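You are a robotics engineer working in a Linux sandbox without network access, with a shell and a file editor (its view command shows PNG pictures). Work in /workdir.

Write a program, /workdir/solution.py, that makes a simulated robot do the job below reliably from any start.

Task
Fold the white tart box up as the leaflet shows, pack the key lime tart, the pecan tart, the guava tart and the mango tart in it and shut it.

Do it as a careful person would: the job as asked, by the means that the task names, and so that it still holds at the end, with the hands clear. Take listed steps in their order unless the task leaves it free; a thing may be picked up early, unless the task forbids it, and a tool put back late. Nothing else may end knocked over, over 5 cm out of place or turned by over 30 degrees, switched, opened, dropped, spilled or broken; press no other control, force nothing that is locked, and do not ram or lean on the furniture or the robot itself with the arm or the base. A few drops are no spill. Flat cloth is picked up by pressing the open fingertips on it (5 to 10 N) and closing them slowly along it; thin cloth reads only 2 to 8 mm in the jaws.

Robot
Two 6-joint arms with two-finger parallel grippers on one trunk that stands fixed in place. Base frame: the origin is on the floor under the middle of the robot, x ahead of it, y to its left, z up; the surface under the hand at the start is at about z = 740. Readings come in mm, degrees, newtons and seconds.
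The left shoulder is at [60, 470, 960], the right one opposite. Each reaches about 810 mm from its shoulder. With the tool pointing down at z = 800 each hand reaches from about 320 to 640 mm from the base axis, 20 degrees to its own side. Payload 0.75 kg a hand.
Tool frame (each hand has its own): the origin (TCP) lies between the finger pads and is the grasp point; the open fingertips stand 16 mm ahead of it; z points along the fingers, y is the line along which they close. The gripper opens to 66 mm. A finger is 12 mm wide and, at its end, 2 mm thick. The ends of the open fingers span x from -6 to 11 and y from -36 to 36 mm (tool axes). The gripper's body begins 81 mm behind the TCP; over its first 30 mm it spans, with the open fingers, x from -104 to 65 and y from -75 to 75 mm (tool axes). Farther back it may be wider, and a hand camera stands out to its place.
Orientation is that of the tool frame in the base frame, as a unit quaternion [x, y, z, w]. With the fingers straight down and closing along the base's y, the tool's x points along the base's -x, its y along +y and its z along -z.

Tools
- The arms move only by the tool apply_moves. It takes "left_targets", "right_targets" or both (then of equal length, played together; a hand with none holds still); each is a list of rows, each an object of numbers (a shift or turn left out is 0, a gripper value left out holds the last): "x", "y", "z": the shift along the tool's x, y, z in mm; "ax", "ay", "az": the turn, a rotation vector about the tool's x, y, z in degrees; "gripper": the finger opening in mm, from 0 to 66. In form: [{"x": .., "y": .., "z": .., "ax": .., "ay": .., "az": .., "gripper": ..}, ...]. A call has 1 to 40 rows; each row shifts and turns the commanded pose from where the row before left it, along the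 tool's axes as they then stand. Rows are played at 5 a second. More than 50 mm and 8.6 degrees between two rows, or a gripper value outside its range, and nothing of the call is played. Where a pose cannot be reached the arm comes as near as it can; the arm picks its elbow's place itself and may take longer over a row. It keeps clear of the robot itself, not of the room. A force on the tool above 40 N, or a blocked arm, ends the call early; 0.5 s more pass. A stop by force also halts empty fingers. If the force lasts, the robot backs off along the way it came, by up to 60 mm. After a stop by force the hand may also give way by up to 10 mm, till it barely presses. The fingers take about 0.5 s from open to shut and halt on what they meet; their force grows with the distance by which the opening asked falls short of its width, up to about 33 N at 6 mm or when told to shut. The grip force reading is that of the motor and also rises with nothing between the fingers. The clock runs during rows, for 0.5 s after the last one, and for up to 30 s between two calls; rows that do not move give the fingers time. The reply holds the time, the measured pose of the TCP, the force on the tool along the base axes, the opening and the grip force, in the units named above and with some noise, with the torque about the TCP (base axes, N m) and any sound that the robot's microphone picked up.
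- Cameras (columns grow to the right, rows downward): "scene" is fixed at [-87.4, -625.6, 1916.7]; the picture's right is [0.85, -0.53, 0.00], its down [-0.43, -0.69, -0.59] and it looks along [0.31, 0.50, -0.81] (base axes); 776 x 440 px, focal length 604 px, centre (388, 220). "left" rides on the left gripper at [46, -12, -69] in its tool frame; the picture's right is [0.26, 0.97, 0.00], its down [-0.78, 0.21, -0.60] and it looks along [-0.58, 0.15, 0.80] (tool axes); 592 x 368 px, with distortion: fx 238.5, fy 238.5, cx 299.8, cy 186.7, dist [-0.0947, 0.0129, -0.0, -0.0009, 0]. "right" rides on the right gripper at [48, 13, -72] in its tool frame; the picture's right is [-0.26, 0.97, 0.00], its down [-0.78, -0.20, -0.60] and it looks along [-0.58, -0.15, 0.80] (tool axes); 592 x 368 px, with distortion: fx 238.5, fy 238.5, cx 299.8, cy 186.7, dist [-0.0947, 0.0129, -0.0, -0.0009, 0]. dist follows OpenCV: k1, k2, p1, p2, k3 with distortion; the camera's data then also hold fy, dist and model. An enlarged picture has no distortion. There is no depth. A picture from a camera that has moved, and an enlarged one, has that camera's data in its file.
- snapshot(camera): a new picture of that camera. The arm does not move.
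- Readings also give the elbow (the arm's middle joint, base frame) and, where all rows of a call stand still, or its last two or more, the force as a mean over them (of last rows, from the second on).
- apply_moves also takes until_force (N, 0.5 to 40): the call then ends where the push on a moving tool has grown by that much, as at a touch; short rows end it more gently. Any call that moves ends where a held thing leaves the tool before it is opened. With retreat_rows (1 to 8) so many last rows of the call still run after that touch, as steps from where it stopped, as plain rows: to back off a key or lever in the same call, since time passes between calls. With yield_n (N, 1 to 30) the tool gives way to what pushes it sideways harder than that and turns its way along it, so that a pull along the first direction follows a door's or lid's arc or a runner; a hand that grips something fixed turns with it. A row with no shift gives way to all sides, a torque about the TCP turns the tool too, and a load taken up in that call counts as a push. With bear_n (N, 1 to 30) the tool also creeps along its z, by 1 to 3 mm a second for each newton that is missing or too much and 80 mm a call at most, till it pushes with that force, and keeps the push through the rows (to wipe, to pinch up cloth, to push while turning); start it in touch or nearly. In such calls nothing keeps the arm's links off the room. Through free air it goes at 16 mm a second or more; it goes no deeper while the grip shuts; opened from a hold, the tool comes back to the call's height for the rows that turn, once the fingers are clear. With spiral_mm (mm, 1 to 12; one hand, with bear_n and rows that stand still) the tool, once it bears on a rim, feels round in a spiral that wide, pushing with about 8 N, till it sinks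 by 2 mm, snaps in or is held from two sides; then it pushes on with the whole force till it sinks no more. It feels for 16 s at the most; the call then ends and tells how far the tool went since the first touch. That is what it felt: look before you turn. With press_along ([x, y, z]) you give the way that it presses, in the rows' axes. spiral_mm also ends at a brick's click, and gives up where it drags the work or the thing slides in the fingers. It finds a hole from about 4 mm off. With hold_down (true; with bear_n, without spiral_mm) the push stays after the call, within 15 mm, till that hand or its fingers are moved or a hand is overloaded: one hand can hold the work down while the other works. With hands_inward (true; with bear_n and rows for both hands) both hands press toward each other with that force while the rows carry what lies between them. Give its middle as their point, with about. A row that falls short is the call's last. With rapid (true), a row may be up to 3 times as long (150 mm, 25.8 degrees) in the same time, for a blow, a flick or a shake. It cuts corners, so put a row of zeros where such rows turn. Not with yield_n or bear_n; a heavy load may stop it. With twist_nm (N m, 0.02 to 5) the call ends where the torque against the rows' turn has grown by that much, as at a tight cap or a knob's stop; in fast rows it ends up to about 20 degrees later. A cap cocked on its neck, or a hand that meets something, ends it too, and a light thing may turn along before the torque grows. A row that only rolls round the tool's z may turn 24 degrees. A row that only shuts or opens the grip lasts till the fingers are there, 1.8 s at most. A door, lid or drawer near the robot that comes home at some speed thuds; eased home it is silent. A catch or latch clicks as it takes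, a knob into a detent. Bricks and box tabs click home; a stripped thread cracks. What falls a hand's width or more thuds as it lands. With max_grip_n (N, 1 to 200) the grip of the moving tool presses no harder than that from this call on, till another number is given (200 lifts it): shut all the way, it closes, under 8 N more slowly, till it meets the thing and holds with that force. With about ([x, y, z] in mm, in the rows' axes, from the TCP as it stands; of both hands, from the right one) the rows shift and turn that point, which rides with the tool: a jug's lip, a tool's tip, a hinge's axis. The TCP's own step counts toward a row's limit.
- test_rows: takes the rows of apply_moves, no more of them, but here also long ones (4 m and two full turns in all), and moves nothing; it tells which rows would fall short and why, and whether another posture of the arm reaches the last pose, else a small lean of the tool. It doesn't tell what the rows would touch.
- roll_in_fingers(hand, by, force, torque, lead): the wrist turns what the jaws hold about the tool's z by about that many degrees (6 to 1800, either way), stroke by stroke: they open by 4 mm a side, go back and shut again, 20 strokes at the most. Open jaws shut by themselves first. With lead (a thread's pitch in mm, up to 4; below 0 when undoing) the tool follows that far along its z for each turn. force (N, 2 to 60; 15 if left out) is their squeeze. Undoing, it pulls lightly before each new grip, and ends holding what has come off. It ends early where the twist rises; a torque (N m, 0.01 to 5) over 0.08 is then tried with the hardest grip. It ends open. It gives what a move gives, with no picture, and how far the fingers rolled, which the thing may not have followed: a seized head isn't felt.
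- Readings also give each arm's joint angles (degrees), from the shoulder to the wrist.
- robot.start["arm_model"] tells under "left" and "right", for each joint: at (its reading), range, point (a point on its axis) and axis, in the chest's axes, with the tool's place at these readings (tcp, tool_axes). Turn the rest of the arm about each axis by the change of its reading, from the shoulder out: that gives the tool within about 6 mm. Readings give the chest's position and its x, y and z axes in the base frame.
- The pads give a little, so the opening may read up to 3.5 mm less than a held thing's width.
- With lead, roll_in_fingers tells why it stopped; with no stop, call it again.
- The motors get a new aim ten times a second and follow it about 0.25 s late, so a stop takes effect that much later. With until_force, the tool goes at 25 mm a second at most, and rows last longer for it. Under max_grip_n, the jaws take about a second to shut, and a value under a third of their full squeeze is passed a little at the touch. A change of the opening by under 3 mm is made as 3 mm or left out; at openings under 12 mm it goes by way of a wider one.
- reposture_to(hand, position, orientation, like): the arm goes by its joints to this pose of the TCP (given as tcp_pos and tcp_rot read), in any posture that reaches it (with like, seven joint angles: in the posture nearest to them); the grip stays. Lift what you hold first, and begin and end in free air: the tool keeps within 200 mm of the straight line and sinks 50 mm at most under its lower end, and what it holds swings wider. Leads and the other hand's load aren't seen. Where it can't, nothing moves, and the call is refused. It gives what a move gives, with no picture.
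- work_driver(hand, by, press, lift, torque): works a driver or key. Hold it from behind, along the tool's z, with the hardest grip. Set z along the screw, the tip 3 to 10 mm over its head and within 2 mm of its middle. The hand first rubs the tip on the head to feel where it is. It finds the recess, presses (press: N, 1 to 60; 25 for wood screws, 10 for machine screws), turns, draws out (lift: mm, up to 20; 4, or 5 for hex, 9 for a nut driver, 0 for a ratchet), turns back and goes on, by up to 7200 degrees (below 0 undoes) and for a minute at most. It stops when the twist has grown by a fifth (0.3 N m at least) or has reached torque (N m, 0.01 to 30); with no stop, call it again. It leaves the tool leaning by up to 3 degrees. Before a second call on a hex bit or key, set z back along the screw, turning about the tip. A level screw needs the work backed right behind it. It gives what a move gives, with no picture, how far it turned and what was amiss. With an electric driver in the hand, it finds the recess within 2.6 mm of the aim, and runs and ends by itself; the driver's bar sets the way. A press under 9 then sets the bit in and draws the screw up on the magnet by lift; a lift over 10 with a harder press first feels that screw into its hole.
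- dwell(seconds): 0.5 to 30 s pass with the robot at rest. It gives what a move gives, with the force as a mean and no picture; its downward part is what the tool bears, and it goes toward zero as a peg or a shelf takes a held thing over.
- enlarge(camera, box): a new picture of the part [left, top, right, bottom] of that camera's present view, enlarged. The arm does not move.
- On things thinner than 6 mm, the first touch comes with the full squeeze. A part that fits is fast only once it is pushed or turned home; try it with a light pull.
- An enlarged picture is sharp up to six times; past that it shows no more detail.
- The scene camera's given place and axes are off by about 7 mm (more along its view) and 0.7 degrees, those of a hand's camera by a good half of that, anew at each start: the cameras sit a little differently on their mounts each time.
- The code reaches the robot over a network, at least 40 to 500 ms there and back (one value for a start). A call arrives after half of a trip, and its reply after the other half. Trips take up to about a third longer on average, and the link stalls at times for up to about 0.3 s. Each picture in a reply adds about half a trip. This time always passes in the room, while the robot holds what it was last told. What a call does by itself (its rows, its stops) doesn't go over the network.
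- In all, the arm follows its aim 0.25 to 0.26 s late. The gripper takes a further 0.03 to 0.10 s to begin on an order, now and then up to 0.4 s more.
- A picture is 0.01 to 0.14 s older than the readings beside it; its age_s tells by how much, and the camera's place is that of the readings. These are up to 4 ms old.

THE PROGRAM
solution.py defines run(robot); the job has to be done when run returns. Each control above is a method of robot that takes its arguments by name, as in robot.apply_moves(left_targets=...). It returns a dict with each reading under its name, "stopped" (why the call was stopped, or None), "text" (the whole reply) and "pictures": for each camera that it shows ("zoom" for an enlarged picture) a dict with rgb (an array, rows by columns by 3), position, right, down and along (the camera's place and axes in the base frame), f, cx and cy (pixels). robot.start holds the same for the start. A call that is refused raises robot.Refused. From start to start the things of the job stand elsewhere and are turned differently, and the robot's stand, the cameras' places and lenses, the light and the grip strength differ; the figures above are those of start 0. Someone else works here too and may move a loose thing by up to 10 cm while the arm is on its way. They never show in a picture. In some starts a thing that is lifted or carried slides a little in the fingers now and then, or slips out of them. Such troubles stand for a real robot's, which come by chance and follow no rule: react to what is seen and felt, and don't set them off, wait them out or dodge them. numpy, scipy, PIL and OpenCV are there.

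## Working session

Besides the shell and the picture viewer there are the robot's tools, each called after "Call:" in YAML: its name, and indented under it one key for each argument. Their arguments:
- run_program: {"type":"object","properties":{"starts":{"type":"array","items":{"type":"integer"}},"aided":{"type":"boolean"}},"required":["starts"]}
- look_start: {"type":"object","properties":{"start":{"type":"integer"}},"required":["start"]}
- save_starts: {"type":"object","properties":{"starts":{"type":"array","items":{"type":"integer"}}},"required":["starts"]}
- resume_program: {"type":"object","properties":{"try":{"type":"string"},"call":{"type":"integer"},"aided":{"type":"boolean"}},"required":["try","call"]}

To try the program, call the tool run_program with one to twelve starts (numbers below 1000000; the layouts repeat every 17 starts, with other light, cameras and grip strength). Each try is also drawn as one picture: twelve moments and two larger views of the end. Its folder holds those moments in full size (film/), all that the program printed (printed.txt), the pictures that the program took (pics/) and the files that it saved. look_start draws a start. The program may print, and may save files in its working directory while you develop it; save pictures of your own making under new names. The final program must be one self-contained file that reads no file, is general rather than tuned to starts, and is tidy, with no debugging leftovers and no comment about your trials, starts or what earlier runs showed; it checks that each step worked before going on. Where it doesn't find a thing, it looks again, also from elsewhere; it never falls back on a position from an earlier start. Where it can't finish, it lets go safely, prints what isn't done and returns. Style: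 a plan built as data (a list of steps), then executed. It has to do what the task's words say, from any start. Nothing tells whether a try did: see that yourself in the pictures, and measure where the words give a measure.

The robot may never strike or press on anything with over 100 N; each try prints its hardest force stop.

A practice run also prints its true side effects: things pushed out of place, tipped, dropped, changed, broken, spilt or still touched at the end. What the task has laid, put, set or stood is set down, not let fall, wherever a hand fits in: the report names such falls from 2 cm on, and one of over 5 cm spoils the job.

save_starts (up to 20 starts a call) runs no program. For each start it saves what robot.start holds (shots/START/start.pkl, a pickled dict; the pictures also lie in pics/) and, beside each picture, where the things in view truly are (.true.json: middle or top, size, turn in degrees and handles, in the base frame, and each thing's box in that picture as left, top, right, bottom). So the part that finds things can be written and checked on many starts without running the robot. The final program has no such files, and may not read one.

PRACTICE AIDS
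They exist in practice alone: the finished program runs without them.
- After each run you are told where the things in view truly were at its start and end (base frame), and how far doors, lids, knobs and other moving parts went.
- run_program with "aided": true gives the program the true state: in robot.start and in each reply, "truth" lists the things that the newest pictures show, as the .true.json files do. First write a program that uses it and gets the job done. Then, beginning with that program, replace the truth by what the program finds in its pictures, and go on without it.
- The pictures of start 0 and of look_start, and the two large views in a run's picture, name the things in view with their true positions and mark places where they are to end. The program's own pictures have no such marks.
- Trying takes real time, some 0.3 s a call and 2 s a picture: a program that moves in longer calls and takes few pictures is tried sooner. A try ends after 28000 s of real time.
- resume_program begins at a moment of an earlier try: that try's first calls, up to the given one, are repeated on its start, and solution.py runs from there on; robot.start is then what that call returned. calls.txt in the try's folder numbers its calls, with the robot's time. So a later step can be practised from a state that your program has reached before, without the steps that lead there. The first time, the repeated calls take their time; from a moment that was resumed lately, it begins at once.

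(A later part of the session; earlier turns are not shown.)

```bash
cd /workdir; cat src/c_scripts.py
```

```text
# ---------------------------------------------------------------- scripts, in the box's axes (z from the table)

Travel = namedtuple('Travel', 'side aim')  # through free air, round everything
Look = namedtuple('Look', 'side')  # is the box still where it was?
Move = namedtuple('Move', 'aims options')
Grip = namedtuple('Grip', 'side width rows squeeze', defaults=(4, None))
Wait = namedtuple('Wait', 'seconds')

MIDDLE = (3, 0, 0)  # of the shut fingertips, in the tool's axes


def move(side, aims, **options):
    return Move({side: aims}, options)


def both(left, right, **options):
    return Move({'left': left, 'right': right}, options)


def touch(point, R, where=MIDDLE, grip=None, push=(0, 0, 0)):
    """The aim that puts a place on the fingertips at a point."""
    return Aim(np.array(point, float) - R @ where, R, grip, np.array(push, float))


def carried(aim, R, origin):
    return Aim(R @ aim.tip + origin, R @ aim.R, aim.grip, R @ aim.push)


def aims_of(script):
    """Each (side, aim) of a script, with the opening that the fingers then have."""
    widths, out = dict.fromkeys(SIDES, 66), []
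    for part in script:
        if isinstance(part, Grip):
            widths[part.side] = part.width
        for side, aims in ({part.side: [part.aim]} if isinstance(part, Travel) else getattr(part, 'aims', {})).items():
            for aim in aims:
                widths[side] = widths[side] if aim.grip is None else aim.grip
                out.append((side, aim._replace(grip=widths[side])))
    return out


def hold(side, point, R, force, width=0, above=65, where=None):
    """Fingertips that keep the card from sliding: the script that sets them down and the one that lifts them."""
    if where is None:
        where = min([(-3, 0, 0), (9, 0, 0)], key=lambda corner: (R @ corner)[2]) if width else MIDDLE

    def at(height, push=0):
        return touch(point + height * Z, R, where, width, -push * Z)
    down = [Travel(side, at(above)), Look(side), move(side, [at(11)], free=True), move(side, [at(0), at(0, force)], step=5)]
    return down, [move(side, [at(0), at(above)], free=True)]


def one_finger(out, sideways, finger, along):
    """Aims for one open fingertip at a flat edge: so far out, so high, and rolled, yawed and leaning like a scoop."""
    corners = np.array([(-3, 33 * finger, 0), (9, 33 * finger, 0.)])

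    def aim(far, high, roll, yaw, scoop, push=(0, 0)):
        R = rot(np.cross(sideways, out), yaw) @ rot(np.cross(Z, out), scoop) @ rot(np.cross(Z, sideways), roll) @ frame(-Z, finger * out)
        c = corners @ R.T
        tip = out * (far - (c @ out).min()) + sideways * (along - (c @ sideways).mean()) + Z * (high - c[:, 2].min())
        return Aim(tip, R, 66, out * push[0] + Z * push[1])
    return aim


def get_under(side, finger, edge):
    """Presses a fingertip against a flat edge and rocks it, so that the edge climbs on to it."""
    return [Travel(side, finger(edge + 10, 70, -2, 10, 5)), Look(side),
            move(side, [finger(edge + 10, 10, -2, 10, 5)], free=True),
            move(side, [finger(edge + 8, 0, -2, 10, 5), finger(edge + 8, 0, -2, 10, 5, (0, -3))]
                 + [finger(edge, 0, -2, 10, 5, (-force, -3)) for force in (0, 4, 8, 11)], step=3),
            move(side, [finger(edge, 0, 25, 10, 5, (-11, -3))]
                 + [finger(edge - 0.5, 0, 25, yaw, scoop, (-11, -3)) for yaw, scoop in ((2, 8), (-3, 12), (-6, 16))], spin=3)]


def raise_side(box, s):
    """The right hand holds the base; the left gets under a side and bends it well past upright, for it springs back."""
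    ahead = 1 if abs(wrap(box['yaw'])) < 90 else -1
    far = s * ahead > 0
    finger = one_finger(s * X, s * Y, s * ahead, 45 if far else -45)
    down, up = hold('right', np.array([-20 * s, -30 * ahead, CARD]), leaning(0, 35 * ahead, -ahead * X), 20, 66, 75)

    def arc(angle, force=4):
        along, across, steep = np.array(cs(angle)), np.array(cs(angle - 90)), np.array(cs(74))
        overlap = np.interp(angle, (10, 40, 74), (6, 7, 13))
        x, z = (91.4, 1.5) + 1.5 * across + 52.8 * along - overlap * (steep if angle < 74 else along)
        roll = 25 if far else np.interp(angle, (40, 110), (25, -15))
        return finger(x, max(z, 0), roll, -6, 16, -force * (across if angle > 74 else np.array(cs(-16))))
    return down + get_under('left', finger, 144.2) + [
        move('left', [arc(10, 8), arc(15, 7), arc(20, 6), arc(30, 5)], step=3),
        move('left', [arc(angle) for angle in range(40, 141, 10)] + [arc(150, 6), arc(160, 12)], step=6), Wait(5),
        move('left', [arc(angle, 1) for angle in (140, 130, 120, 110)]
             + [finger(x, z, 25 if far else -5, -6, 16) for x, z in ((100, 42), (112, 50), (115, 80))], step=8)] + up


def fold_ear(box, s, end):
    """The left hand pinches an ear and twists it well past square."""
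    c, n = cs(np.clip(box['side', s], 80, 90))
    up, inward, hinge = np.array([s * c, 0, n]), np.array([-s * n, 0, c]), np.array([s * 91.4, 76.4 if end > 0 else -80, 1.5])
    lean = 12 if (s, end) == (1, -1) else 0
    first = box['ear', s, end] + 10

    def aim(angle, height=33, grip=None):
        along = end * Y * cs(angle)[0] + inward * cs(angle)[1]
        R = frame(along * cs(lean)[1] - up * cs(lean)[0], np.cross(s * along, up))
        return Aim(hinge + up * height + along * (43 - 3 * s), R, grip)
    down, lift = hold('right', np.array([60 if (s, end) == (-1, -1) else -35, -175, CARD]), leaning(0, 35, Y), 10, above=40)
    return down + [Travel('left', aim(first, 85, 56)), Look('left'), move('left', [aim(first)], free=True),
                   Grip('left', 0, squeeze=15), move('left', [aim(a) for a in np.linspace(first, 153, 28)], spin=7), Wait(4),
                   move('left', [aim(a) for a in np.linspace(153, 90, 11)], spin=7), Grip('left', 20, 3),
                   move('left', [aim(90, 85)], free=True)] + lift


def upright(y, z, lean, width, finger=0, push=(0, 0)):
    """An aim in the box's middle plane, closing along it; finger 1 is the one nearer the lid."""
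    return touch((0, y, z), leaning(0, lean, Y), (3, finger * width / 2, 0), width, (0, *push))


def pin_base():
    return hold('left', np.array([0, 25, CARD + 1]), leaning(0, -28, Y), 22, above=80)


def raise_front(box):
    """The right hand gets under the end of the front and stands it up."""
    finger, (down, up) = one_finger(-Y, X, -1, 0), pin_base()

    def arc(angle):
        c, n = cs(angle)
        return finger(83.2 + 80 * c + 2 * n, 80 * n, 0, 0, 42)
    return down + get_under('right', finger, 192.7) + [
        move('right', [finger(191, 0, 25, -6, 28, (-4, -2)), finger(188, 0, 20, -6, 40, (-2, -1))], spin=3),
        move('right', [finger(178, 1, 10, 0, 42), finger(168, 8, 0, 0, 42)], step=4),
        move('right', [arc(angle) for angle in range(15, 96, 10)], step=8), Wait(2),
        move('right', [arc(angle) for angle in (85, 70, 55, 45)] + [finger(200, 60, 0, 0, 42), finger(200, 80, 0, 0, 42)], step=12)] + up


LATCH_PULL = 70


def roll_front(box):
    """One finger rolls the inner wall over the other, which backs the front wall; then both squeeze them together."""
    down, up = pin_base()

    def arc(angle):
        c, n = cs(angle)
        return upright(-83.2 - 88 * c - 2 * n, 88 * n, 42, 66, 1)

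    def over(angle):
        c, n = cs(angle)
        y, z = -83.2 + 6.9 * min(angle / 110, 1) + 36 * n - 2 * c, 54.5 + 36 * c + 2 * n
        lean = np.interp(angle, (0, 45, 90, 120, 150), (42, 35, 30, 20, 12))
        width = min(66, (y - np.interp(angle, (45, 90), (-105, -86))) / cs(lean)[0])
        return upright(y, z, lean, width, 1, (4 * max(c, 0.5), -3 * n))
    if box['rim'] + box['inner'] < 50:
        start = [upright(-178, 78, 42, 66, 1), upright(-165, 62, 42, 66, 1)]
        rise, first = [arc(angle) for angle in (50, 60, 70, 80)] + [over(0)], 15
    else:
        start = [over(75)._replace(tip=over(75).tip + shift) for shift in ((0, -70, 45), (0, -50, 0))]
        rise, first = [over(75)], 90
    tuck = [upright(y - pull * LATCH_PULL, z, lean, width, 1, (0, -3)) for y, z, lean, width, pull in
            ((-53, 21, 10, 33, 0), (-56, 17, 6, 30, 1 / 3), (-57, 15, 0, 30, 2 / 3), (-57, 15, -10, 35, 1))]

    def pinch(z, lean, width, force=0):
        return upright(-80 - LATCH_PULL, z, lean, width, 0, (0, -force))
    return down + [Travel('right', start[0]), Look('right'), move('right', start[1:], free=True), move('right', rise, step=8),
                   move('right', [over(angle) for angle in [*range(first, 91, 15), 100, 110, 120, 130, 140]], step=5, spin=3),
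                   move('left', [up[0].aims['left'][0], touch((0, 30, 25), leaning(0, -28, Y)), touch((0, 70, 115), leaning(0, -28, Y))]),
                   move('right', tuck, step=8, spin=3, squeeze=200),
                   move('right', [pinch(18, -10, 0, 3)] * 6 + [pinch(18, 0, 0, 3)], spin=3),
                   move('right', [pinch(18, 0, 0, 3)] * 3 + [pinch(12, 0, 0, 12), pinch(3, 0, 0, 12), pinch(3, 0, 0, 12)], step=3, squeeze=10),
                   move('right', [pinch(5, 0, 0)] + [pinch(5, 0, 30)] * 3 + [pinch(85, 0, 30)], free=True)]


def click_tabs(box):
    """A light pinch slides down the double wall and takes the tabs into their slots."""
    return [Travel('right', upright(-79.5, 85, 0, 36)), Look('right'), move('right', [upright(-79.5, 34, 0, 36)], free=True),
            Grip('right', 0, 6, 10),
            move('right', [upright(-79.5, z, 0, 0, 0, (0, -force)) for z, force in ((34, 8), (34, 8), (24, 12), (14, 12))], step=3),
            move('right', [upright(-79.5, 14, 0, 0)] * 2 + [upright(-79.5, 14, 0, 30)] * 3 + [upright(-79.5, 85, 0, 30)], free=True)]


def press_rim(y, forces):
    """Both fingertips press on the top of the front wall."""
    def at(z, force=0):
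        return touch((0, y, z), leaning(0, 0, -X), grip=66, push=-force * Z)
    return [Travel('right', at(105)), Look('right'), move('right', [at(80)], free=True), move('right', [at(57)], step=4),
            move('right', [at(57, force) for force in forces for _ in range(2)]), Wait(2),
            move('right', [at(57), at(90)], step=8, free=True)]


def raise_back(box):
    """The right hand tips the box by its front wall; the left gets under the lid and pushes it up past upright."""
    pivot, pinch = np.array([0, -84.7, 0]), upright(-80, 32, 0, 0)

    def tipped(tilt, force):
        Q = rot(X, tilt)
        return Aim(pivot + Q @ (pinch.tip - pivot), Q @ pinch.R, None, -force * Z)

    def arc(angle, radius, lean, tilt=0):
        c, n = cs(angle)
        point = np.array([0, 79.8 + radius * c + 4 * n, 1.5 + radius * n - 4 * c])
        return touch(pivot + rot(X, tilt) @ (point - pivot), leaning(0, -lean, Y), grip=0)
    shares, ready = np.linspace(0, 1, 16)[1:], arc(-9, 290, 80, 30)
    return [Travel('left', ready), Travel('right', upright(-80, 85, 0, 40)), Look('right'),
            move('right', [upright(-80, 32, 0, 40)], free=True), Grip('right', 0, 5, 200),
            move('right', [tipped(0, 8), tipped(0, 3)] + [tipped(tilt, 3) for tilt in (10, 20, 30)], spin=3),
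            move('left', [arc(-9, 265, 80, 30), arc(-7, 182, 80, 30)], free=True),
            both([arc(40 * k - 5, 182 + 6 * k, 80 - 5 * k, 30 * (1 - k)) for k in shares],
                 [tipped(30 * (1 - k), 3 + 7 * k) for k in shares], step=40, spin=8),
            move('left', [arc(*v) for v in ((50, 189, 70), (65, 190, 65), (80, 191, 60), (90, 192, 55), (103, 192, 50))], step=10), Wait(4),
            move('left', [arc(*v) for v in ((80, 191, 60), (65, 195, 65), (50, 200, 70), (40, 210, 70), (36, 280, 70))], step=15),
            move('right', [pinch]), Grip('right', 40), move('right', [upright(-80, 85, 0, 40)], free=True)]


def chain(angles, lengths, out=0):
    """Along back wall, lid and flap at these crease angles: the point that lies out from the last, and that one's slope."""
    point, slope = np.array([79.8, 1.5]), 0
    for angle, length in zip(angles, lengths):
        slope += angle
        point = point + length * np.array(cs(slope))
    return np.r_[0, point + out * np.array(cs(slope - 90))], slope


def lid_axes(box, ahead=0):
    """The middle of the lid's hinge, the way along the lid and the way its inside faces."""
    hinge, slope = chain((box['back'] + ahead, box['lid']), (53.1, 0))
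    return hinge, np.r_[0, cs(slope)], np.r_[0, cs(slope + 90)]


def hold_floor(y):
    return hold('right', np.array([0, y, CARD]), leaning(0, 20, -X), 20, 66, 80)


def twist_wing(box, s):
    """The left hand pinches a wing from the lid's end and twists it in."""
    (hinge, along, inside), (down, up), first = lid_axes(box), hold_floor(25), box['wing', s]

    def aim(angle, far=114, grip=None):
        out = s * X * cs(angle)[0] + inside * cs(angle)[1]
        return touch(hinge + 86.8 * s * X + far * along + 30 * out, frame(-along, np.cross(out, along)), grip=grip)
    return down + [Travel('left', aim(first, 185, 60)), Look('left'), move('left', [aim(first)], free=True), Grip('left', 0, 4, 200),
                   move('left', [aim(a) for a in np.linspace(first, 100, 18)], spin=7), Wait(2),
                   move('left', [aim(a) for a in np.linspace(100, 65, 8)], spin=7), Grip('left', 24, 3),
                   move('left', [aim(65, 215)], free=True)] + up


def crease_wing(box, s, last=13):
    """With one finger outside the lid and one outside the wing, squeezes the wing almost flat on the lid."""
    (hinge, along, inside), (down, up) = lid_axes(box, 12), hold_floor(25)

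    def aim(width, angle, inset=27, far=113, back=0, push=0):
        c, n = cs(angle)
        across, inward = s * X * c + inside * n, inside * c - s * X * n
        R = frame(inward * cs(20)[1] - along * cs(20)[0], np.cross(s * inward, along))
        point = hinge + (86.8 - inset) * s * X - 1.5 * inside + far * along + across * width / 2 - back * inward
        return touch(point, R, (9 if s > 0 else -3, 0, 0), width, -push * s * X)
    return down + [Travel('left', aim(66, 27, far=215, back=70)), Look('left'), move('left', [aim(66, 27, back=70)], free=True),
                   move('left', [aim(66, 27), aim(66, 33)], step=10, squeeze=200),
                   move('left', [aim(58, 39, push=1), aim(49, 48, push=2), aim(42, 59, push=3), aim(35, 70, push=3), aim(27, 78, 31, push=3)],
                        spin=3, step=4),
                   Grip('left', last, 25), Grip('left', 60),
                   move('left', [aim(66, 60, 20), aim(66, 60, 20, 215)], spin=7, free=True)] + up


def bend_flap(box):
    """The left hand pinches the flap and bends it only just past square: what springs back later holds the lid shut."""
    back, first, (down, up) = box['back'], box['flap'], hold_floor(0)

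    def aim(wall, angle, far=27, grip=None):
        point, slope = chain((wall, box['lid'], angle), (53.1, 153.1, far))
        return touch(point, frame(np.r_[0, cs(slope + 180)], np.r_[0, cs(slope - 90)]), grip=grip)
    bend = [aim(back + (30 - back) * k, first + (98 - first) * k) for k in np.linspace(0, 1, 16)]
    ease = [aim(30 + (back - 30) * k, 98 - 43 * k) for k in np.linspace(0, 1, 8)]
    return down + [Travel('left', aim(back, first, 90, 66)), Look('left'), move('left', bend[:1], free=True), Grip('left', 0, 4, 200),
                   move('left', bend, spin=7), Wait(2), move('left', ease, spin=7), Grip('left', 50),
                   move('left', [aim(back, 55, 90)], free=True)] + up


def shut_lid(box):
    """The left hand swings the lid over and then backs the box; the right bends the flap in and guides it down."""
    down = hold('right', np.array([0, -79, 56]), leaning(0, 50, Y), 15, above=40, where=(3, -2, 0))[0]
    back, lid, rim = box['back'], box['lid'], down[-1].aims['right'][0]

    def behind(wall, angle, far, lean):
        return touch(chain((wall, angle), (53.1, far), 4)[0], leaning(0, -lean, Y), grip=0)

    def backstop(y, z, force=0):
        return touch((0, y, z), leaning(0, -45, Y), grip=0, push=-force * Y)

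    def on_flap(ajar, angle, width, lean, out=2, force=0):
        point = chain((89, 91 - ajar, angle), (53.1, 153.1, 26), out)[0]
        return touch(point, leaning(0, lean, Y), (3, -width / 2, 0), width, force * Y)

    def on_lid(ajar, width, lean, out=2):
        return touch(chain((89, 91 - ajar), (53.1, 128), out)[0], leaning(0, lean, Y), (3, width / 2, 0), width)
    swing = [behind(*v) for v in ((back, lid + 3, 85, 75), (max(back, 60), max(lid, 12), 87, 70), (max(back, 75), max(lid, 14), 88, 65),
                                  (90, max(lid, 18), 90, 55), (90, max(lid, 30), 92, 50), (90, max(lid, 42), 94, 45),
                                  (90, max(lid, 54), 95, 42), (90, 65, 96, 40))]
    guide = ((23, 80, 41, 27), (23, 92, 38, 29), (23, 103, 35, 31), (21, 110, 35, 32), (17, 110, 35, 34), (13, 107, 35, 35))
    return down + [
        Travel('left', behind(back - 12, lid, 240, 75)), move('left', [behind(back - 12, lid, 85, 75)], free=True),
        move('left', swing, step=10), Wait(3),
        move('right', [rim, Aim(np.array([0, -82, 62]), rim.R), Aim(np.array([0, -140, 75]), rim.R),
                       Aim(np.array([0, -140, 135]), leaning(0, 35, Y), 50), on_flap(25, 57, 50, 25, 22)], free=True),
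        move('right', [on_flap(25, 57, 50, 25), on_flap(23, 66, 45, 25)], step=4),
        move('left', [Aim(swing[-1].tip + 25 * Z, swing[-1].R), backstop(115, 100), backstop(100, 42)], free=True),
        move('left', [backstop(85, 42)], step=5),
        both([backstop(85, 42, 3)], [on_flap(*v, force=4) for v in guide], step=4),
        both([backstop(85, 42)], [on_lid(12, 45, 22), on_lid(11, 60, 8), on_lid(10, 66, 0)], step=5),
        move('right', [on_lid(0, 66, 0)], step=4), Wait(4),
        both([backstop(130, 70)], [on_lid(0, 66, 0, 70)], step=8, free=True)]


def grasp_side(box, s, closing):
    """The left hand's pinch on a standing side, near the card's centre of weight: (above it, on it)."""
    angle = np.clip(box['side', s] + 2, 80, 90)
    up = np.array([s * cs(angle)[0], 0, cs(angle)[1]])
    R = frame(-up, closing * X)
    return [Aim(np.array([s * 91.4, 30, 1.5]) + up * height, R, grip) for height, grip in ((90, 50), (32, None))]


def push_box(far):
    """Both fingertips push the shut box along, low on its front wall."""
    def at(y, z):
        return touch((0, y, z), leaning(0, 30, -X), grip=66)
    return [Travel('right', at(-108, 75)), Look('right'), move('right', [at(-102, 20)], free=True),
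            move('right', [at(far - 88, 20), at(far - 105, 22)], step=8), move('right', [at(far - 125, 80)], free=True)]
```

```bash
cd /workdir; cat src/d_work.py
```

```text
# ---------------------------------------------------------------- where a script fits

TOP = solid(np.eye(3), (0, 0, 0), ((170, -500, TABLE - 30), (800, 800, TABLE)))
TRUNK = solid(np.eye(3), (0, 0, 0), ((-130, -130, 600), (130, 130, 833)))
POSE = ('x', 'y', 'yaw')
AMPLE, ENOUGH = 22., 9.


def posed(values, state=None):
    return {**(state or {}), **dict(zip(POSE, values))}


def pose_of(state):
    return np.array([state[name] for name in POSE], float)


class Room:
    """The room that the arms and the card have during a script, depending on where the box lies."""

    def __init__(self, job, script, nearest=295):
        self.job, self.aims, self.nearest = job, aims_of(script), nearest
        self.hands = np.concatenate([hand_solid(side, aim.tip, aim.R, aim.grip).points() for side, aim in self.aims])
        self.card = np.concatenate([s.points() for s in BOX.solids(posed((0, 0, 0), job.box))]) - TABLE * Z

    def margins(self, pose):
        R, origin = placed(posed(pose))
        near, reach, turning = dict.fromkeys(SIDES, UNWOUND), dict.fromkeys(SIDES, AMPLE), AMPLE
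        for side, aim in self.aims:
            arm, aim = self.job.arms[side], carried(aim, R, origin)
            reach[side] = min(reach[side], arm.spare_reach(aim))
            if arm.spare_reach(aim) > -5:
                near[side] = arm.solve(aim, near[side])
                turning = min(turning, 2 * spare_turn(near[side]) - 6)
        hands, card = self.hands @ R.T + origin, self.card @ R.T + origin
        others = leaflet_solids(self.job.leaflet) + tin_solids(self.job.tin)
        return np.array([*reach.values(), turning, pose[0] - self.nearest, PLATE.distance(hands), TRUNK.distance(card)]
                        + [s.distance(points) for s in others for points in (hands, card)])

    def least(self, pose):
        return self.margins(pose).min()

    def best(self, usual, turning=True, ample=AMPLE):
        """The pose near a usual one that has ample room, or else the most; found by ever finer steps."""
        @functools.lru_cache(maxsize=None)
        def cost(change):
            return (np.maximum(ample - self.margins(usual + np.array(change) / (1, 1, 3)), 0) ** 3).sum() + 0.04 * np.dot(change, change)
        ways, change = np.array(list(itertools.product((0, -1, 1), (0, -1, 1), (0, -1, 1) if turning else (0,)))), (0, 0, 0)
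        for step in (32, 16, 8, 4, 2):
            last = None
            while change != last and cost(change) > 0:
                last, change = change, min(map(tuple, change + ways * step), key=cost)
        return usual + np.array(change) / (1, 1, 3)


# ---------------------------------------------------------------- working at the table

def gaze(arm, eye, target, azimuth):
    """The aim that puts a hand's camera at a place and has a target in the open part of its picture."""
    R = frame(target - eye, np.r_[cs(azimuth), 0]) @ rot(Y, 16)
    return Aim(eye - R @ (arm.mount[0] - TIP * Z), R, 66)


def rest(side):
    return Aim(np.array([330, 380 if side == 'left' else -380, 1040.]), leaning(0, 0, Y))


# Where each camera looks from, and at what, from the middle of the box.
ON_BASE = {'right': ((0, -190, 230), (0, -20, 10)), 'left': ((0, 110, 270), (0, 40, 0))}
ON_LID = {'right': ((0, -160, 250), (0, 60, 60)), 'left': ((0, 190, 400), (0, 150, 100))}


class Job(Rig):
    """What is known of the things on the table, and the means to move among them and to move them."""

    def __init__(self, robot):
        super().__init__(robot)
        self.box = self.leaflet = self.tin = self.tin_home = self.held = self.troubled = None
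        self.sightings, self.wary = [], True

    def obstacles(self, side):
        known = ((self.box, BOX.solids), (self.leaflet, leaflet_solids), (self.tin, tin_solids))
        return [TOP, PLATE] + self.other(side).solids() + [s for state, solids in known if state for s in solids(state)]

    def travel(self, side, aim, **options):
        """Goes to an aim by the joints, as directly as the things round it allow."""
        arm, things = self.arms[side], self.obstacles(side)
        ends, width = (arm.q, arm.joints(aim)), arm.width if aim.grip is None else aim.grip
        rooms = [(arm.tip(q)[0], gap(arm.solids(q, width), things)) for q in ends]

        def lifted(q, level):
            tip, R = arm.tip(q)
            higher = Aim(np.r_[tip[:2], max(tip[2], level)], R)
            return arm.solve(higher, q) if arm.spare_reach(higher) > 0 else q

        def through(corners):
            path = []
            for a, b in zip(corners, corners[1:]):
                count = int(np.ceil(max(np.abs(b - a).max() / 6.5, np.linalg.norm(arm.tip(b)[0] - arm.tip(a)[0]) / 36) - 1e-6))
                path += [a + (b - a) * k / count for k in range(1, count + 1)]
            return path or [corners[-1]]

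        def lack(path):
            return max(max(min(25, *(room + 0.3 * np.linalg.norm(arm.tip(q)[0] - tip) for tip, room in rooms))
                           - gap(arm.solids(q, width), things), 3 - spare_turn(q)) for q in path)
        aside = arm.joints(rest(side))
        detours = [[]] + [[np.r_[aside[:5], q[5]] for q in ends]]
        tried = []
        for detour, level in itertools.product(detours, (0, 850, 910, 980, 1060)):
            path = through([ends[0], lifted(ends[0], level), *detour, lifted(ends[1], level), ends[1]])
            tried.append((lack(path), path))
            if tried[-1][0] < 4:
                break
        worst, path = min(tried, key=lambda option: option[0])
        if worst > 15:
            raise Unreachable(f'no free way for the {side} hand')
        self.go({side: [Aim(*arm.tip(q), aim.grip) for q in path]}, 45, 8, free=True, **{'squeeze': 200, **options})

    def retire(self, side):
        if np.linalg.norm(self.arms[side].tip()[0] - rest(side).tip) > 10:
            self.travel(side, rest(side))

    def vantage(self, side, eye, target):
        """Takes a camera to a place, or as near to it as the arm goes with ease."""
        arm, things = self.arms[side], self.obstacles(side)
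        for share in (0, 0.12, 0.25, 0.45, 0.7):
            place = eye + (rest(side).tip + 60 * Z - eye) * share
            poses = arm.easy_poses([gaze(arm, place, target, azimuth) for azimuth in range(0, 360, 30)])
            for q in sorted(poses, key=lambda q: np.abs(q - arm.q).max() + 0.3 * abs(q[5])):
                if gap(arm.solids(q, 66), things) > 28:
                    return self.travel(side, Aim(*arm.tip(q), 66))
        self.retire(side)

    def view_from(self, side, eye, target):
        self.vantage(side, np.array(eye, float), np.array(target, float))
        return self.view(side)

    def fit_box(self, views, spread, creases):
        """Fits the box near its last known state; if the given creases aren't as thought, tries all their angles."""
        def fitted(state):
            doubts = {name: 3 for name in BOX.names[1:] if state[name] or name in creases}
            return refine(BOX, views, state, {'x': 5, 'y': 5, 'yaw': 2, **doubts})
        state = self.box
        if spread > 50:
            state = search(BOX, views, state, (spread, spread), 10, range(-36, 37, 4))
        fit = fitted(search(BOX, views, state, (min(spread, 50),) * 2, 4, range(-8, 9, 2)))
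        if not all(shown(fit, crease) for crease in creases):
            state = fit.state
            for crease in creases:
                state = search_crease(views, state, crease)
            fit = max(fit, fitted(state), key=lambda option: option.count * option.share)
        return fit

    def look(self, creases=()):
        """Measures the box with both cameras, from other places too if need be."""
        eyes = ON_LID if 20 < self.box['back'] < 70 else ON_BASE
        for swing, higher in ((0, 0), (35, 50), (-35, 100)):
            origin = placed(self.box)[1]
            for side, (eye, target) in eyes.items():
                self.vantage(side, origin + rot(Z, swing) @ eye + higher * Z, origin + target)
            views = [self.view(side, leaflet_solids(self.leaflet)) for side in eyes]
            for spread in (44, 150):
                fit = self.fit_box(views, spread, creases)
                if fit.share > 0.6 and fit.count > 60 and all(shown(fit, crease) for crease in creases):
                    self.box = fit.state
                    return fit
        raise Trouble('the box cannot be made out')

    def glance(self, side):
        fit = refine(BOX, [self.view(side)], self.box, {'x': 6, 'y': 6, 'yaw': 2})
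        looked_for = sum(len(m.found) for m in fit.matches)
        if looked_for > 25 and (fit.share < 0.35 or np.linalg.norm(spot(fit.state) - spot(self.box)) > 8):
            raise Moved('the box seems to have moved')

    def play(self, script):
        R, origin = placed(self.box)
        aims = [(side, carried(aim, R, origin)) for side, aim in aims_of(script)]
        for side, arm in self.arms.items():
            others = [hand_solid(s, aim.tip, aim.R, aim.grip) for s, aim in aims if s != side]
            if len(others) == len(aims) or others and gap(arm.solids(), others[::3]) < 45:
                self.retire(side)
        for part in script:
            if isinstance(part, Travel):
                self.travel(part.side, carried(part.aim, R, origin))
            elif isinstance(part, Move):
                self.go({side: [carried(aim, R, origin) for aim in some] for side, some in part.aims.items()}, **part.options)
            elif isinstance(part, Grip):
                self.stay(part.side, part.rows, part.width, squeeze=part.squeeze)
            elif isinstance(part, Wait):
                self.call('dwell', seconds=part.seconds)
            elif self.wary:
                self.glance(part.side)

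    def let_go(self):
        """Sets down a tart in hand, opens the fingers a little and draws both hands back along them."""
        if self.held:
            self.go({'right': self.held}, step=12)
            self.held = None
        for side, arm in self.arms.items():
            tip, R = arm.tip()
            if gap(arm.solids()[:1], self.obstacles(side)) < 20:
                self.stay(side, 3, min(arm.width + 16, 66), squeeze=200)
                back = [Aim(tip - far * R[:, 2], R) for far in (20, 45, 70)]
                self.go({side: [Aim(tip, R)] + [aim for aim in back if arm.spare_reach(aim) > 0]}, step=12)

    def position(self, build, usual):
        """Has the box lie where a script fits, near its usual place if it must be moved."""
        for _ in range(7):
            room, standing = Room(self, build(self.box)), [s for s in (1, -1) if self.box['side', s] > 70]
            here = pose_of(self.box)
            if room.least(here) > ENOUGH:
                return
            goal = room.best(np.r_[usual[:2], usual[2] if standing else here[2]], bool(standing))
            if room.least(here) > room.least(goal) - 4:
                return
            if standing:
                self.carry(goal, standing)
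            else:
                self.drag(goal[:2])
            self.look()
        raise Trouble('the box cannot be put where there is room')

    def drag(self, goal):
        """Slides the flat blank some way toward a place, under the left fingertips."""
        R, origin = placed(self.box)
        shift = goal - spot(self.box)
        far, way = min(np.linalg.norm(shift), 110), np.r_[unit(shift), 0] @ R

        def script(point, closing):
            down, up = hold('left', point, leaning(0, 0, closing), 8, 66)
            pressed = down[-1].aims['left'][-1]
            end = pressed._replace(tip=pressed.tip + far * way)
            return down + [move('left', [end._replace(push=end.push + 4 * way)], step=8), move('left', [Aim(end.tip, end.R)]),
                           move('left', [Aim(end.tip + 60 * Z, end.R)], free=True)]
        options = [script(np.array([x, y, CARD]), closing) for x in (0, -45, 45) for y in (35, 170, -40) for closing in (Y, -Y, X, -X)]
        self.play(max(options, key=lambda option: Room(self, option, 0).margins(pose_of(self.box))[[0, 2, 4, 6]].min()))
        self.box = posed(spot(self.box) + 0.75 * far * unit(shift), self.box)

    def route(self, room, goal):
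        """Poses that lead the box to a goal, each shifted to where there is room: (the least room, the poses)."""
        here = pose_of(self.box)
        count = int(max(np.linalg.norm(goal[:2] - here[:2]) / 50, abs(goal[2] - here[2]) / 10)) + 1
        poses, aside = [], np.zeros(3)
        for k in range(1, count):
            direct = here + (goal - here) * k / count
            poses.append(room.best(direct + 0.7 * aside, False, 15))
            aside = poses[-1] - direct
        return min(map(room.least, [here, *poses, goal])), poses + [goal]

    def carry(self, goal, standing):
        """The left hand pinches a standing side and slides the box to a goal."""
        options, turned = [], wrap(goal[2] - self.box['yaw'])
        for s, closing, more in itertools.product(standing, (1, -1), (turned, turned - np.sign(turned) * 360)):
            above, on = grasp_side(self.box, s, closing)
            room = Room(self, [move('left', [above, on])], 220)
            start = self.arms['left'].easy_poses([carried(on, *placed(self.box))])
            if start and abs(more) < 230 and abs(start[0][5] + more) < 200:
                least, poses = self.route(room, np.r_[goal[:2], self.box['yaw'] + more])
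                aims = [carried(on, *placed(posed(pose))) for pose in poses]
                if self.follows('left', start[0], aims):
                    options.append((min(least, 15) - 0.01 * abs(start[0][5]), above, on, aims))
        if not options:
            raise Unreachable('no hold to carry the box by')
        _, above, on, aims = max(options, key=lambda option: option[0])
        self.play([Travel('left', above), Look('left'), move('left', [on], free=True), Grip('left', 0, 4, 200)])
        self.go({'left': aims}, step=12, spin=3, carrying=True)
        self.box = posed(goal, self.box)
        self.stay('left', 3, 36)
        self.go({'left': [carried(above._replace(grip=None), *placed(self.box))]}, free=True)

    def follows(self, side, q, aims):
        try:
            for aim in aims:
                q = self.arms[side].joints(aim, q)
        except Unreachable:
            return False
        return True


def shown(fit, crease):
    count, share = support(fit, BOX.beyond(crease))
    return count >= 6 and share > 0.55
```

```bash
cd /workdir; cat src/e_plan.py
```

```text
# ---------------------------------------------------------------- finding things and calibrating

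MIDDLE_OF_TABLE = {'x': 400., 'y': 200., 'yaw': 0.}


def first_sight(job, thing, around, spread, turns, target):
    """Looks for a thing in the scene picture, then through the hand cameras."""
    for camera, eye in (('scene', None), ('left', (330, 250, 1160)), ('right', (330, -100, 1140)), ('left', (330, 60, 1140))):
        view = job.view(camera) if eye is None else job.view_from(camera, eye, target)
        state = search(thing, [view], around, spread, 12, turns)
        fit = refine(thing, [view], state, {'x': 10, 'y': 10, 'yaw': 4}, (3, 0.5) if eye is None else (8, 3), (12, 8, 5, 3, 2))
        if fit.share > 0.55 and fit.count > 50:
            return fit.state
    raise Trouble('not to be seen')


def find_leaflet(job):
    job.leaflet = first_sight(job, LEAFLET, {**MIDDLE_OF_TABLE, 'x': 620.}, (180, 360), range(-45, 46, 3), (650, 200, 860))


def find_blank(job):
    flat = dict.fromkeys(BOX.names[1:], 0.)
    job.box = first_sight(job, BOX, {**MIDDLE_OF_TABLE, **flat}, (190, 330), range(0, 360, 4), (400, 200, TABLE))


def varied_poses(job, side, count):
    """Poses that show a camera the blank, as unlike each other and the earlier ones as they can be."""
    arm, things, (R, origin) = job.arms[side], job.obstacles(side), placed(job.box)
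    aims = [gaze(arm, target + far * np.r_[np.multiply(cs(bearing), cs(tilt)[1]), cs(tilt)[0]], target, azimuth)
            for target in origin + np.outer((-40, 70, 170), R[:, 1]) for far, tilt in ((190, 12), (200, 35), (260, 25), (250, 50), (380, 50))
            for bearing in range(0, 360, 45) for azimuth in range(0, 360, 45)]
    poses = np.array([q for q in arm.easy_poses(aims) if abs(q[3]) < 100 and abs(q[5]) < 150])
    near = np.array([np.linalg.norm(arm.camera(q)[0] - origin - 70 * R[:, 1]) for q in poses])
    taken = [m.view.q for _, matches in job.sightings for m in matches if m.view.side == side]
    chosen = []
    while len(chosen) < count and len(poses):
        unlike = [np.linalg.norm((poses - q) * (2, 2, 2, 1, 1, 0.5), axis=1) for q in taken + chosen]
        k = np.argmax(np.min(unlike, 0) / near ** 1.5 if unlike else -np.linalg.norm(poses - UNWOUND, axis=1))
        if gap(arm.solids(poses[k], 66), things) > (40 if taken else 55):
            chosen.append(poses[k])
        poses, near = np.delete(poses, k, 0), np.delete(near, k)
    return sorted(chosen, key=lambda q: q[5])


def calibrate_arms(job, count):
    """Each camera sees the flat blank from several poses; the arms' errors are then what makes all views agree."""
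    before, (state, matches) = {side: arm.errors for side, arm in job.arms.items()}, (dict(job.box), [])
    for side, arm in job.arms.items():
        job.retire(job.other(side).side)
        for q in varied_poses(job, side, count):
            job.travel(side, Aim(*arm.tip(q), 66))
            view = job.view(side, leaflet_solids(job.leaflet))
            rough = search(BOX, [view], state, (140, 140), 10, range(-20, 21, 4))
            fit = refine(BOX, [view], rough, {'x': 10, 'y': 10, 'yaw': 4}, (8, 3), (14, 9, 5, 3, 2))
            if fit.share > 0.6 and fit.count > 50:
                matches += fit.matches
                miss = calibrate(job.arms, job.sightings + [(state, matches)])
                job.box = dict(state)
    if any(sum(m.view.side == side for m in matches) < count / 2 for side in SIDES) or miss > 1.6:
        for side, errors in before.items():
            job.arms[side].errors = errors
        find_blank(job)
        raise Trouble('the views of the blank disagree')
    job.sightings.append((state, matches))


def measure_leaflet(job):
    R, origin = placed(job.leaflet)
    views = [job.view_from('left', (300, origin[1] + y, 1000), origin + R @ (40, y, 80)) for y in (-90, 90)]
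    fit = refine(LEAFLET, views, search(LEAFLET, views, job.leaflet, (60, 60), 5, range(-8, 9, 2)), {'x': 8, 'y': 8, 'yaw': 3})
    if fit.share < 0.4:
        find_leaflet(job)
        raise Trouble('the leaflet is not where it seemed to be')
    job.leaflet = fit.state


def over_tin(job):
    """Views of the tin from above: where it was last seen, then all over the right of the table."""
    job.retire('left')
    places = [(job.tin['x'], job.tin['y'], 230, 130)] if job.tin else []
    for x, y, high, spread in places + [(420, -200, 340, 260), (420, -40, 300, 240), (420, -380, 300, 240)]:
        yield job.view_from('right', (x - 30, y - 50, TABLE + high), (x, y, TABLE)), {'x': x, 'y': y}, (spread, spread)


def find_tin(job):
    for view, around, spread in itertools.chain(over_tin(job), over_tin(job)):
        yaw = job.tin['yaw'] if job.tin else 0
        state = search(TIN, [view], {**around, 'yaw': yaw}, spread, 6, range(-45, 45, 3))
        fit = refine(TIN, [view], state, {'x': 6, 'y': 6, 'yaw': 3})
        if fit.share > 0.6 and fit.count > 35:
            job.tin = {**fit.state, 'yaw': yaw + wrap(fit.state['yaw'] - yaw, 90)}
            job.tin_home = job.tin_home or job.tin
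            return
    raise Trouble('the tin is not to be seen')


# ---------------------------------------------------------------- the tin and the tarts

TIN_LINE = -105.  # the front of the blank and the hand that lifts it need the table up to here


def slide_tin(job, goal):
    """The right hand pinches the tin's rim, between two tarts, and slides it to a goal."""
    arm = job.arms['right']
    for _ in range(3):
        R, origin = placed(job.tin)
        out = min((X, Y, -X, -Y), key=lambda v: (R @ v + placed(goal)[0] @ v)[1])
        closing = max((out, -out), key=lambda v: (R @ v)[1])

        def at(state, height, push=0):
            return carried(touch(84 * out + height * Z, leaning(0, 0, closing), grip=26, push=-push * Z), *placed(state))
        job.travel('right', at(job.tin, 75))
        fit = refine(TIN, [job.view('right')], job.tin, {'x': 6, 'y': 6, 'yaw': 3})
        if fit.share > 0.5 and np.linalg.norm(spot(fit.state) - spot(job.tin)) < 6:
            job.settle('right', at(fit.state, 28))
            job.go({'right': [at(fit.state, 4), at(fit.state, 4, 1.5)]}, step=6)
            job.stay('right', 6, 0, squeeze=25)
            way = [posed(pose) for pose in np.linspace(pose_of(fit.state), pose_of(goal), 8)]
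            job.go({'right': [at(state, 4)._replace(grip=0) for state in way]}, step=10, spin=3, carrying=True)
            job.tin = dict(goal)
            job.stay('right', 3, 22)
            job.go({'right': [at(goal, 70)]}, free=True)
        find_tin(job)
        if np.linalg.norm(spot(job.tin) - spot(goal)) < 14 and abs(job.tin['yaw'] - goal['yaw']) < 10:
            return
    raise Trouble('the tin did not follow')


def clear_tin(job):
    find_tin(job)
    if tin_solids(job.tin)[0].points()[:, 1].max() > TIN_LINE + 10:
        slide_tin(job, {'x': job.tin['x'], 'y': TIN_LINE - 95, 'yaw': job.tin['yaw'] - wrap(job.tin['yaw'], 90)})


def return_tin(job):
    """Slides the tin back to where it stood, if it was moved, after pushing the box out of its way."""
    find_tin(job)
    home = job.tin_home
    if np.linalg.norm(spot(job.tin) - spot(home)) < 20 and abs(job.tin['yaw'] - home['yaw']) < 15:
        return
    for _ in range(3):
        R = placed(job.box)[0]
        far = next(far for far in range(0, 400, 10) if gap(BOX.solids(posed(spot(job.box) + far * R[:2, 1], job.box)), tin_solids(home)) > 12)
        if not far:
            return slide_tin(job, home)
        job.play(push_box(far + 5))
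        job.box = posed(spot(job.box) + (far + 5) * R[:2, 1], job.box)
        job.look()
    raise Trouble('the box is in the way')


def find_tart(job, name):
    for view, around, spread in over_tin(job):
        for tart in find_tarts(view, around, spread):
            if tart['flavour'] == name:
                return tart
    raise Trouble(f'the {name} tart is not to be seen')


def tart_grip(point, height, grip=None):
    """In the box's axes: the hold on a tart whose foot is at a height over a point."""
    return touch(np.add(point, (0, 0, height + 17)), leaning(0, 14, -X), (2, 0, -10), grip)


def lay_tart(place):
    """The way of a tart over the front wall and down to its place."""
    point = np.r_[place, CARD]
    before = np.array([place[0], -125, CARD])
    return [tart_grip(before, 30), tart_grip(before, 66), tart_grip(point, 66), tart_grip(point, 28), tart_grip(point, 0)]


def packing(box):
    return [move('right', [aim._replace(grip=58) for _, place in TARTS for aim in lay_tart(place)])]


def pack(job, name, place):
    job.position(packing, PACKING)
    tart, (R, origin) = find_tart(job, name), placed(job.box)

    def at(height, grip=None):
        return carried(tart_grip((0, 0, 4), height, grip), R, placed(tart)[1])
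    for _ in range(3):
        job.travel('right', at(70, 66))
        near = [t for t in find_tarts(job.view('right'), tart, (24, 24)) if t['flavour'] == name]
        if near:
            tart = near[0]
            break
        tart = find_tart(job, name)
    job.settle('right', at(26))
    job.settle('right', at(0), step=10)
    job.stay('right', 6, 0, squeeze=3.5)
    if not 36 < job.arms['right'].width < 52:
        raise Trouble(f'no hold on the {name} tart')
    way = [carried(aim, R, origin) for aim in lay_tart(place)]
    job.held = [at(35), at(0)]
    job.go({'right': [at(35), *way[:2]]}, step=20, free=True, carrying=True)
    job.held = [way[1], way[0], *job.held]
    if job.wary:
        job.glance('right')
    job.go({'right': way[2:3]}, step=20, free=True, carrying=True)
    job.held = way[3:]
    job.settle('right', way[3], carrying=True)
    job.go({'right': way[4:]}, step=8)
    job.held = None
    job.stay('right', 4, 58)
    job.go({'right': [Aim(way[4].tip - 85 * way[4].R[:, 2], way[4].R)]}, step=15)


def packed(job, name, place):
    R, origin = placed(job.box)
    goal = origin + R @ np.r_[place, 0]
    for eye in ((0, -45, 230), (-place[0], -70, 260)):
        view = job.view_from('right', origin + R @ eye, goal)
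        if any(tart['flavour'] == name for tart in find_tarts(view, posed(goal[:2]), (12, 12))):
            return True
    return False


# ---------------------------------------------------------------- the plan

Step = namedtuple('Step', 'name act check', defaults=(None,))

# Places of the box (x, y, yaw) where both arms work with ease.
FAR_SIDE, NEAR_SIDE, EARS, FRONT, PACKING = (342, 127, 0), (402, 95, -3), (372, 138, -3), (345, 125, -2), (348, 18, -8)
TARTS = [('key lime', (-34, 30)), ('pecan', (34, 30)), ('guava', (-34, -30)), ('mango', (34, -30))]


def fold(name, build, usual, wanted, also=None):
    """A step that plays a script. wanted: for some creases, the least, the likely and the greatest angle afterwards."""
    def act(job):
        job.position(build, usual)
        job.play(build(job.box))
        job.box.update({crease: likely for crease, (_, likely, _) in wanted.items()})
        job.box.update(also(job.box) if also else {})

    def check(job):
        job.look(wanted)
        return all(least <= job.box[crease] <= most for crease, (least, _, most) in wanted.items())
    return Step(name, act, check)


def turn_round(job):
    if abs(wrap(job.box['yaw'])) > 90:
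        job.carry(np.array(FAR_SIDE, float), [s for s in (1, -1) if job.box['side', s] > 70])


def right_way_round(job):
    if abs(wrap(job.box['yaw'])) > 90 or job.troubled:
        job.look()
    return abs(wrap(job.box['yaw'])) < 90


def side_step(s, usual):
    ears = {('ear', s, end): (-70, -35, 30) for end in (1, -1)}
    return fold('raise a side', lambda box: raise_side(box, s), usual, {('side', s): (78, 90, 104), **ears})


def rolled(box):
    return posed(spot(box) - LATCH_PULL * placed(box)[0][:2, 1], {'rim': 82, 'inner': 98})


def click_in(job):
    if job.clicks < 2:
        job.position(click_tabs, PACKING)
        job.play(click_tabs(job.box))
        job.look()


SURVEY = [Step('find the leaflet', find_leaflet),
          Step('find the blank', find_blank),
          Step('calibrate the arms', lambda job: calibrate_arms(job, 5)),
          Step('measure the leaflet', measure_leaflet),
          Step('move the tin out of the way', clear_tin)]


def plan(far):
    """far: the side of the blank that lies away from the robot. If that is its left, the blank has to be turned round."""
    square = (80, 90, 100)
    return [
        Step('put the blank within reach', lambda job: job.position(lambda box: raise_side(box, far), FAR_SIDE)),
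        Step('calibrate the arms there', lambda job: calibrate_arms(job, 5)),
        side_step(far, FAR_SIDE),
        Step('turn the lid to the left', turn_round, right_way_round),
        side_step(-far, NEAR_SIDE if far > 0 else FAR_SIDE),
        *[fold('fold an ear in', functools.partial(fold_ear, s=s, end=end), EARS, {('ear', s, end): (78, 88, 108)})
          for s in (-1, 1) for end in (1, -1)],
        fold('raise the front wall', raise_front, FRONT, {'front': (35, 50, 80)}),
        fold('roll the inner wall over', roll_front, FRONT, {'front': square}, rolled),
        Step('click the tabs in', click_in, lambda job: job.clicks >= 2),
        fold('press the front wall home', lambda box: press_rim(-78, (8, 14, 18)), PACKING, {'front': square}, lambda box: {'rim': 90, 'inner': 90}),
        fold('raise the back wall', raise_back, PACKING, {'back': (30, 41, 70), 'lid': (-5, 8, 30)}),
        *[fold('fold a wing in', functools.partial(twist_wing, s=s), PACKING, {('wing', s): (42, 54, 110)}) for s in (1, -1)],
        *[fold('crease a wing', functools.partial(crease_wing, s=s), PACKING, {('wing', s): (86, 94, 125)}) for s in (1, -1)],
        fold('fold the flap in', bend_flap, PACKING, {'flap': (42, 54, 80)}),
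        *[Step(f'pack the {name} tart', functools.partial(pack, name=name, place=place), functools.partial(packed, name=name, place=place))
          for name, place in TARTS],
        fold('shut the lid', shut_lid, PACKING, {'back': square, 'lid': square}, lambda box: {'flap': 90}),
        Step('put the tin back', return_tin),
        Step('take the hands away', lambda job: [job.retire(side) for side in SIDES])]


def attempt(job, step):
    """Does a step once and says whether it worked."""
    job.troubled = None
    try:
        step.act(job)
    except Trouble as trouble:
        print(f'{step.name}: {trouble}')
        job.troubled = trouble
        job.let_go()
        if isinstance(trouble, Moved):
            before = spot(job.box)
            job.look()
            job.wary = np.linalg.norm(spot(job.box) - before) > 6
            return False
    return step.check(job) if step.check else not job.troubled


def execute(job, steps):
    for k, step in enumerate(steps):
        job.wary = True
        for _ in range(4):
            try:
                if attempt(job, step):
                    break
            except Trouble as trouble:
                print(f'{step.name}: {trouble}')
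        else:
            print('Not done:', '; '.join(step.name for step in steps[k:]))
            return False
    return True


def run(robot):
    job = Job(robot)
    if execute(job, SURVEY) and execute(job, plan(1 if abs(wrap(job.box['yaw'])) < 90 else -1)):
        print('The box is folded, packed and shut.')
```

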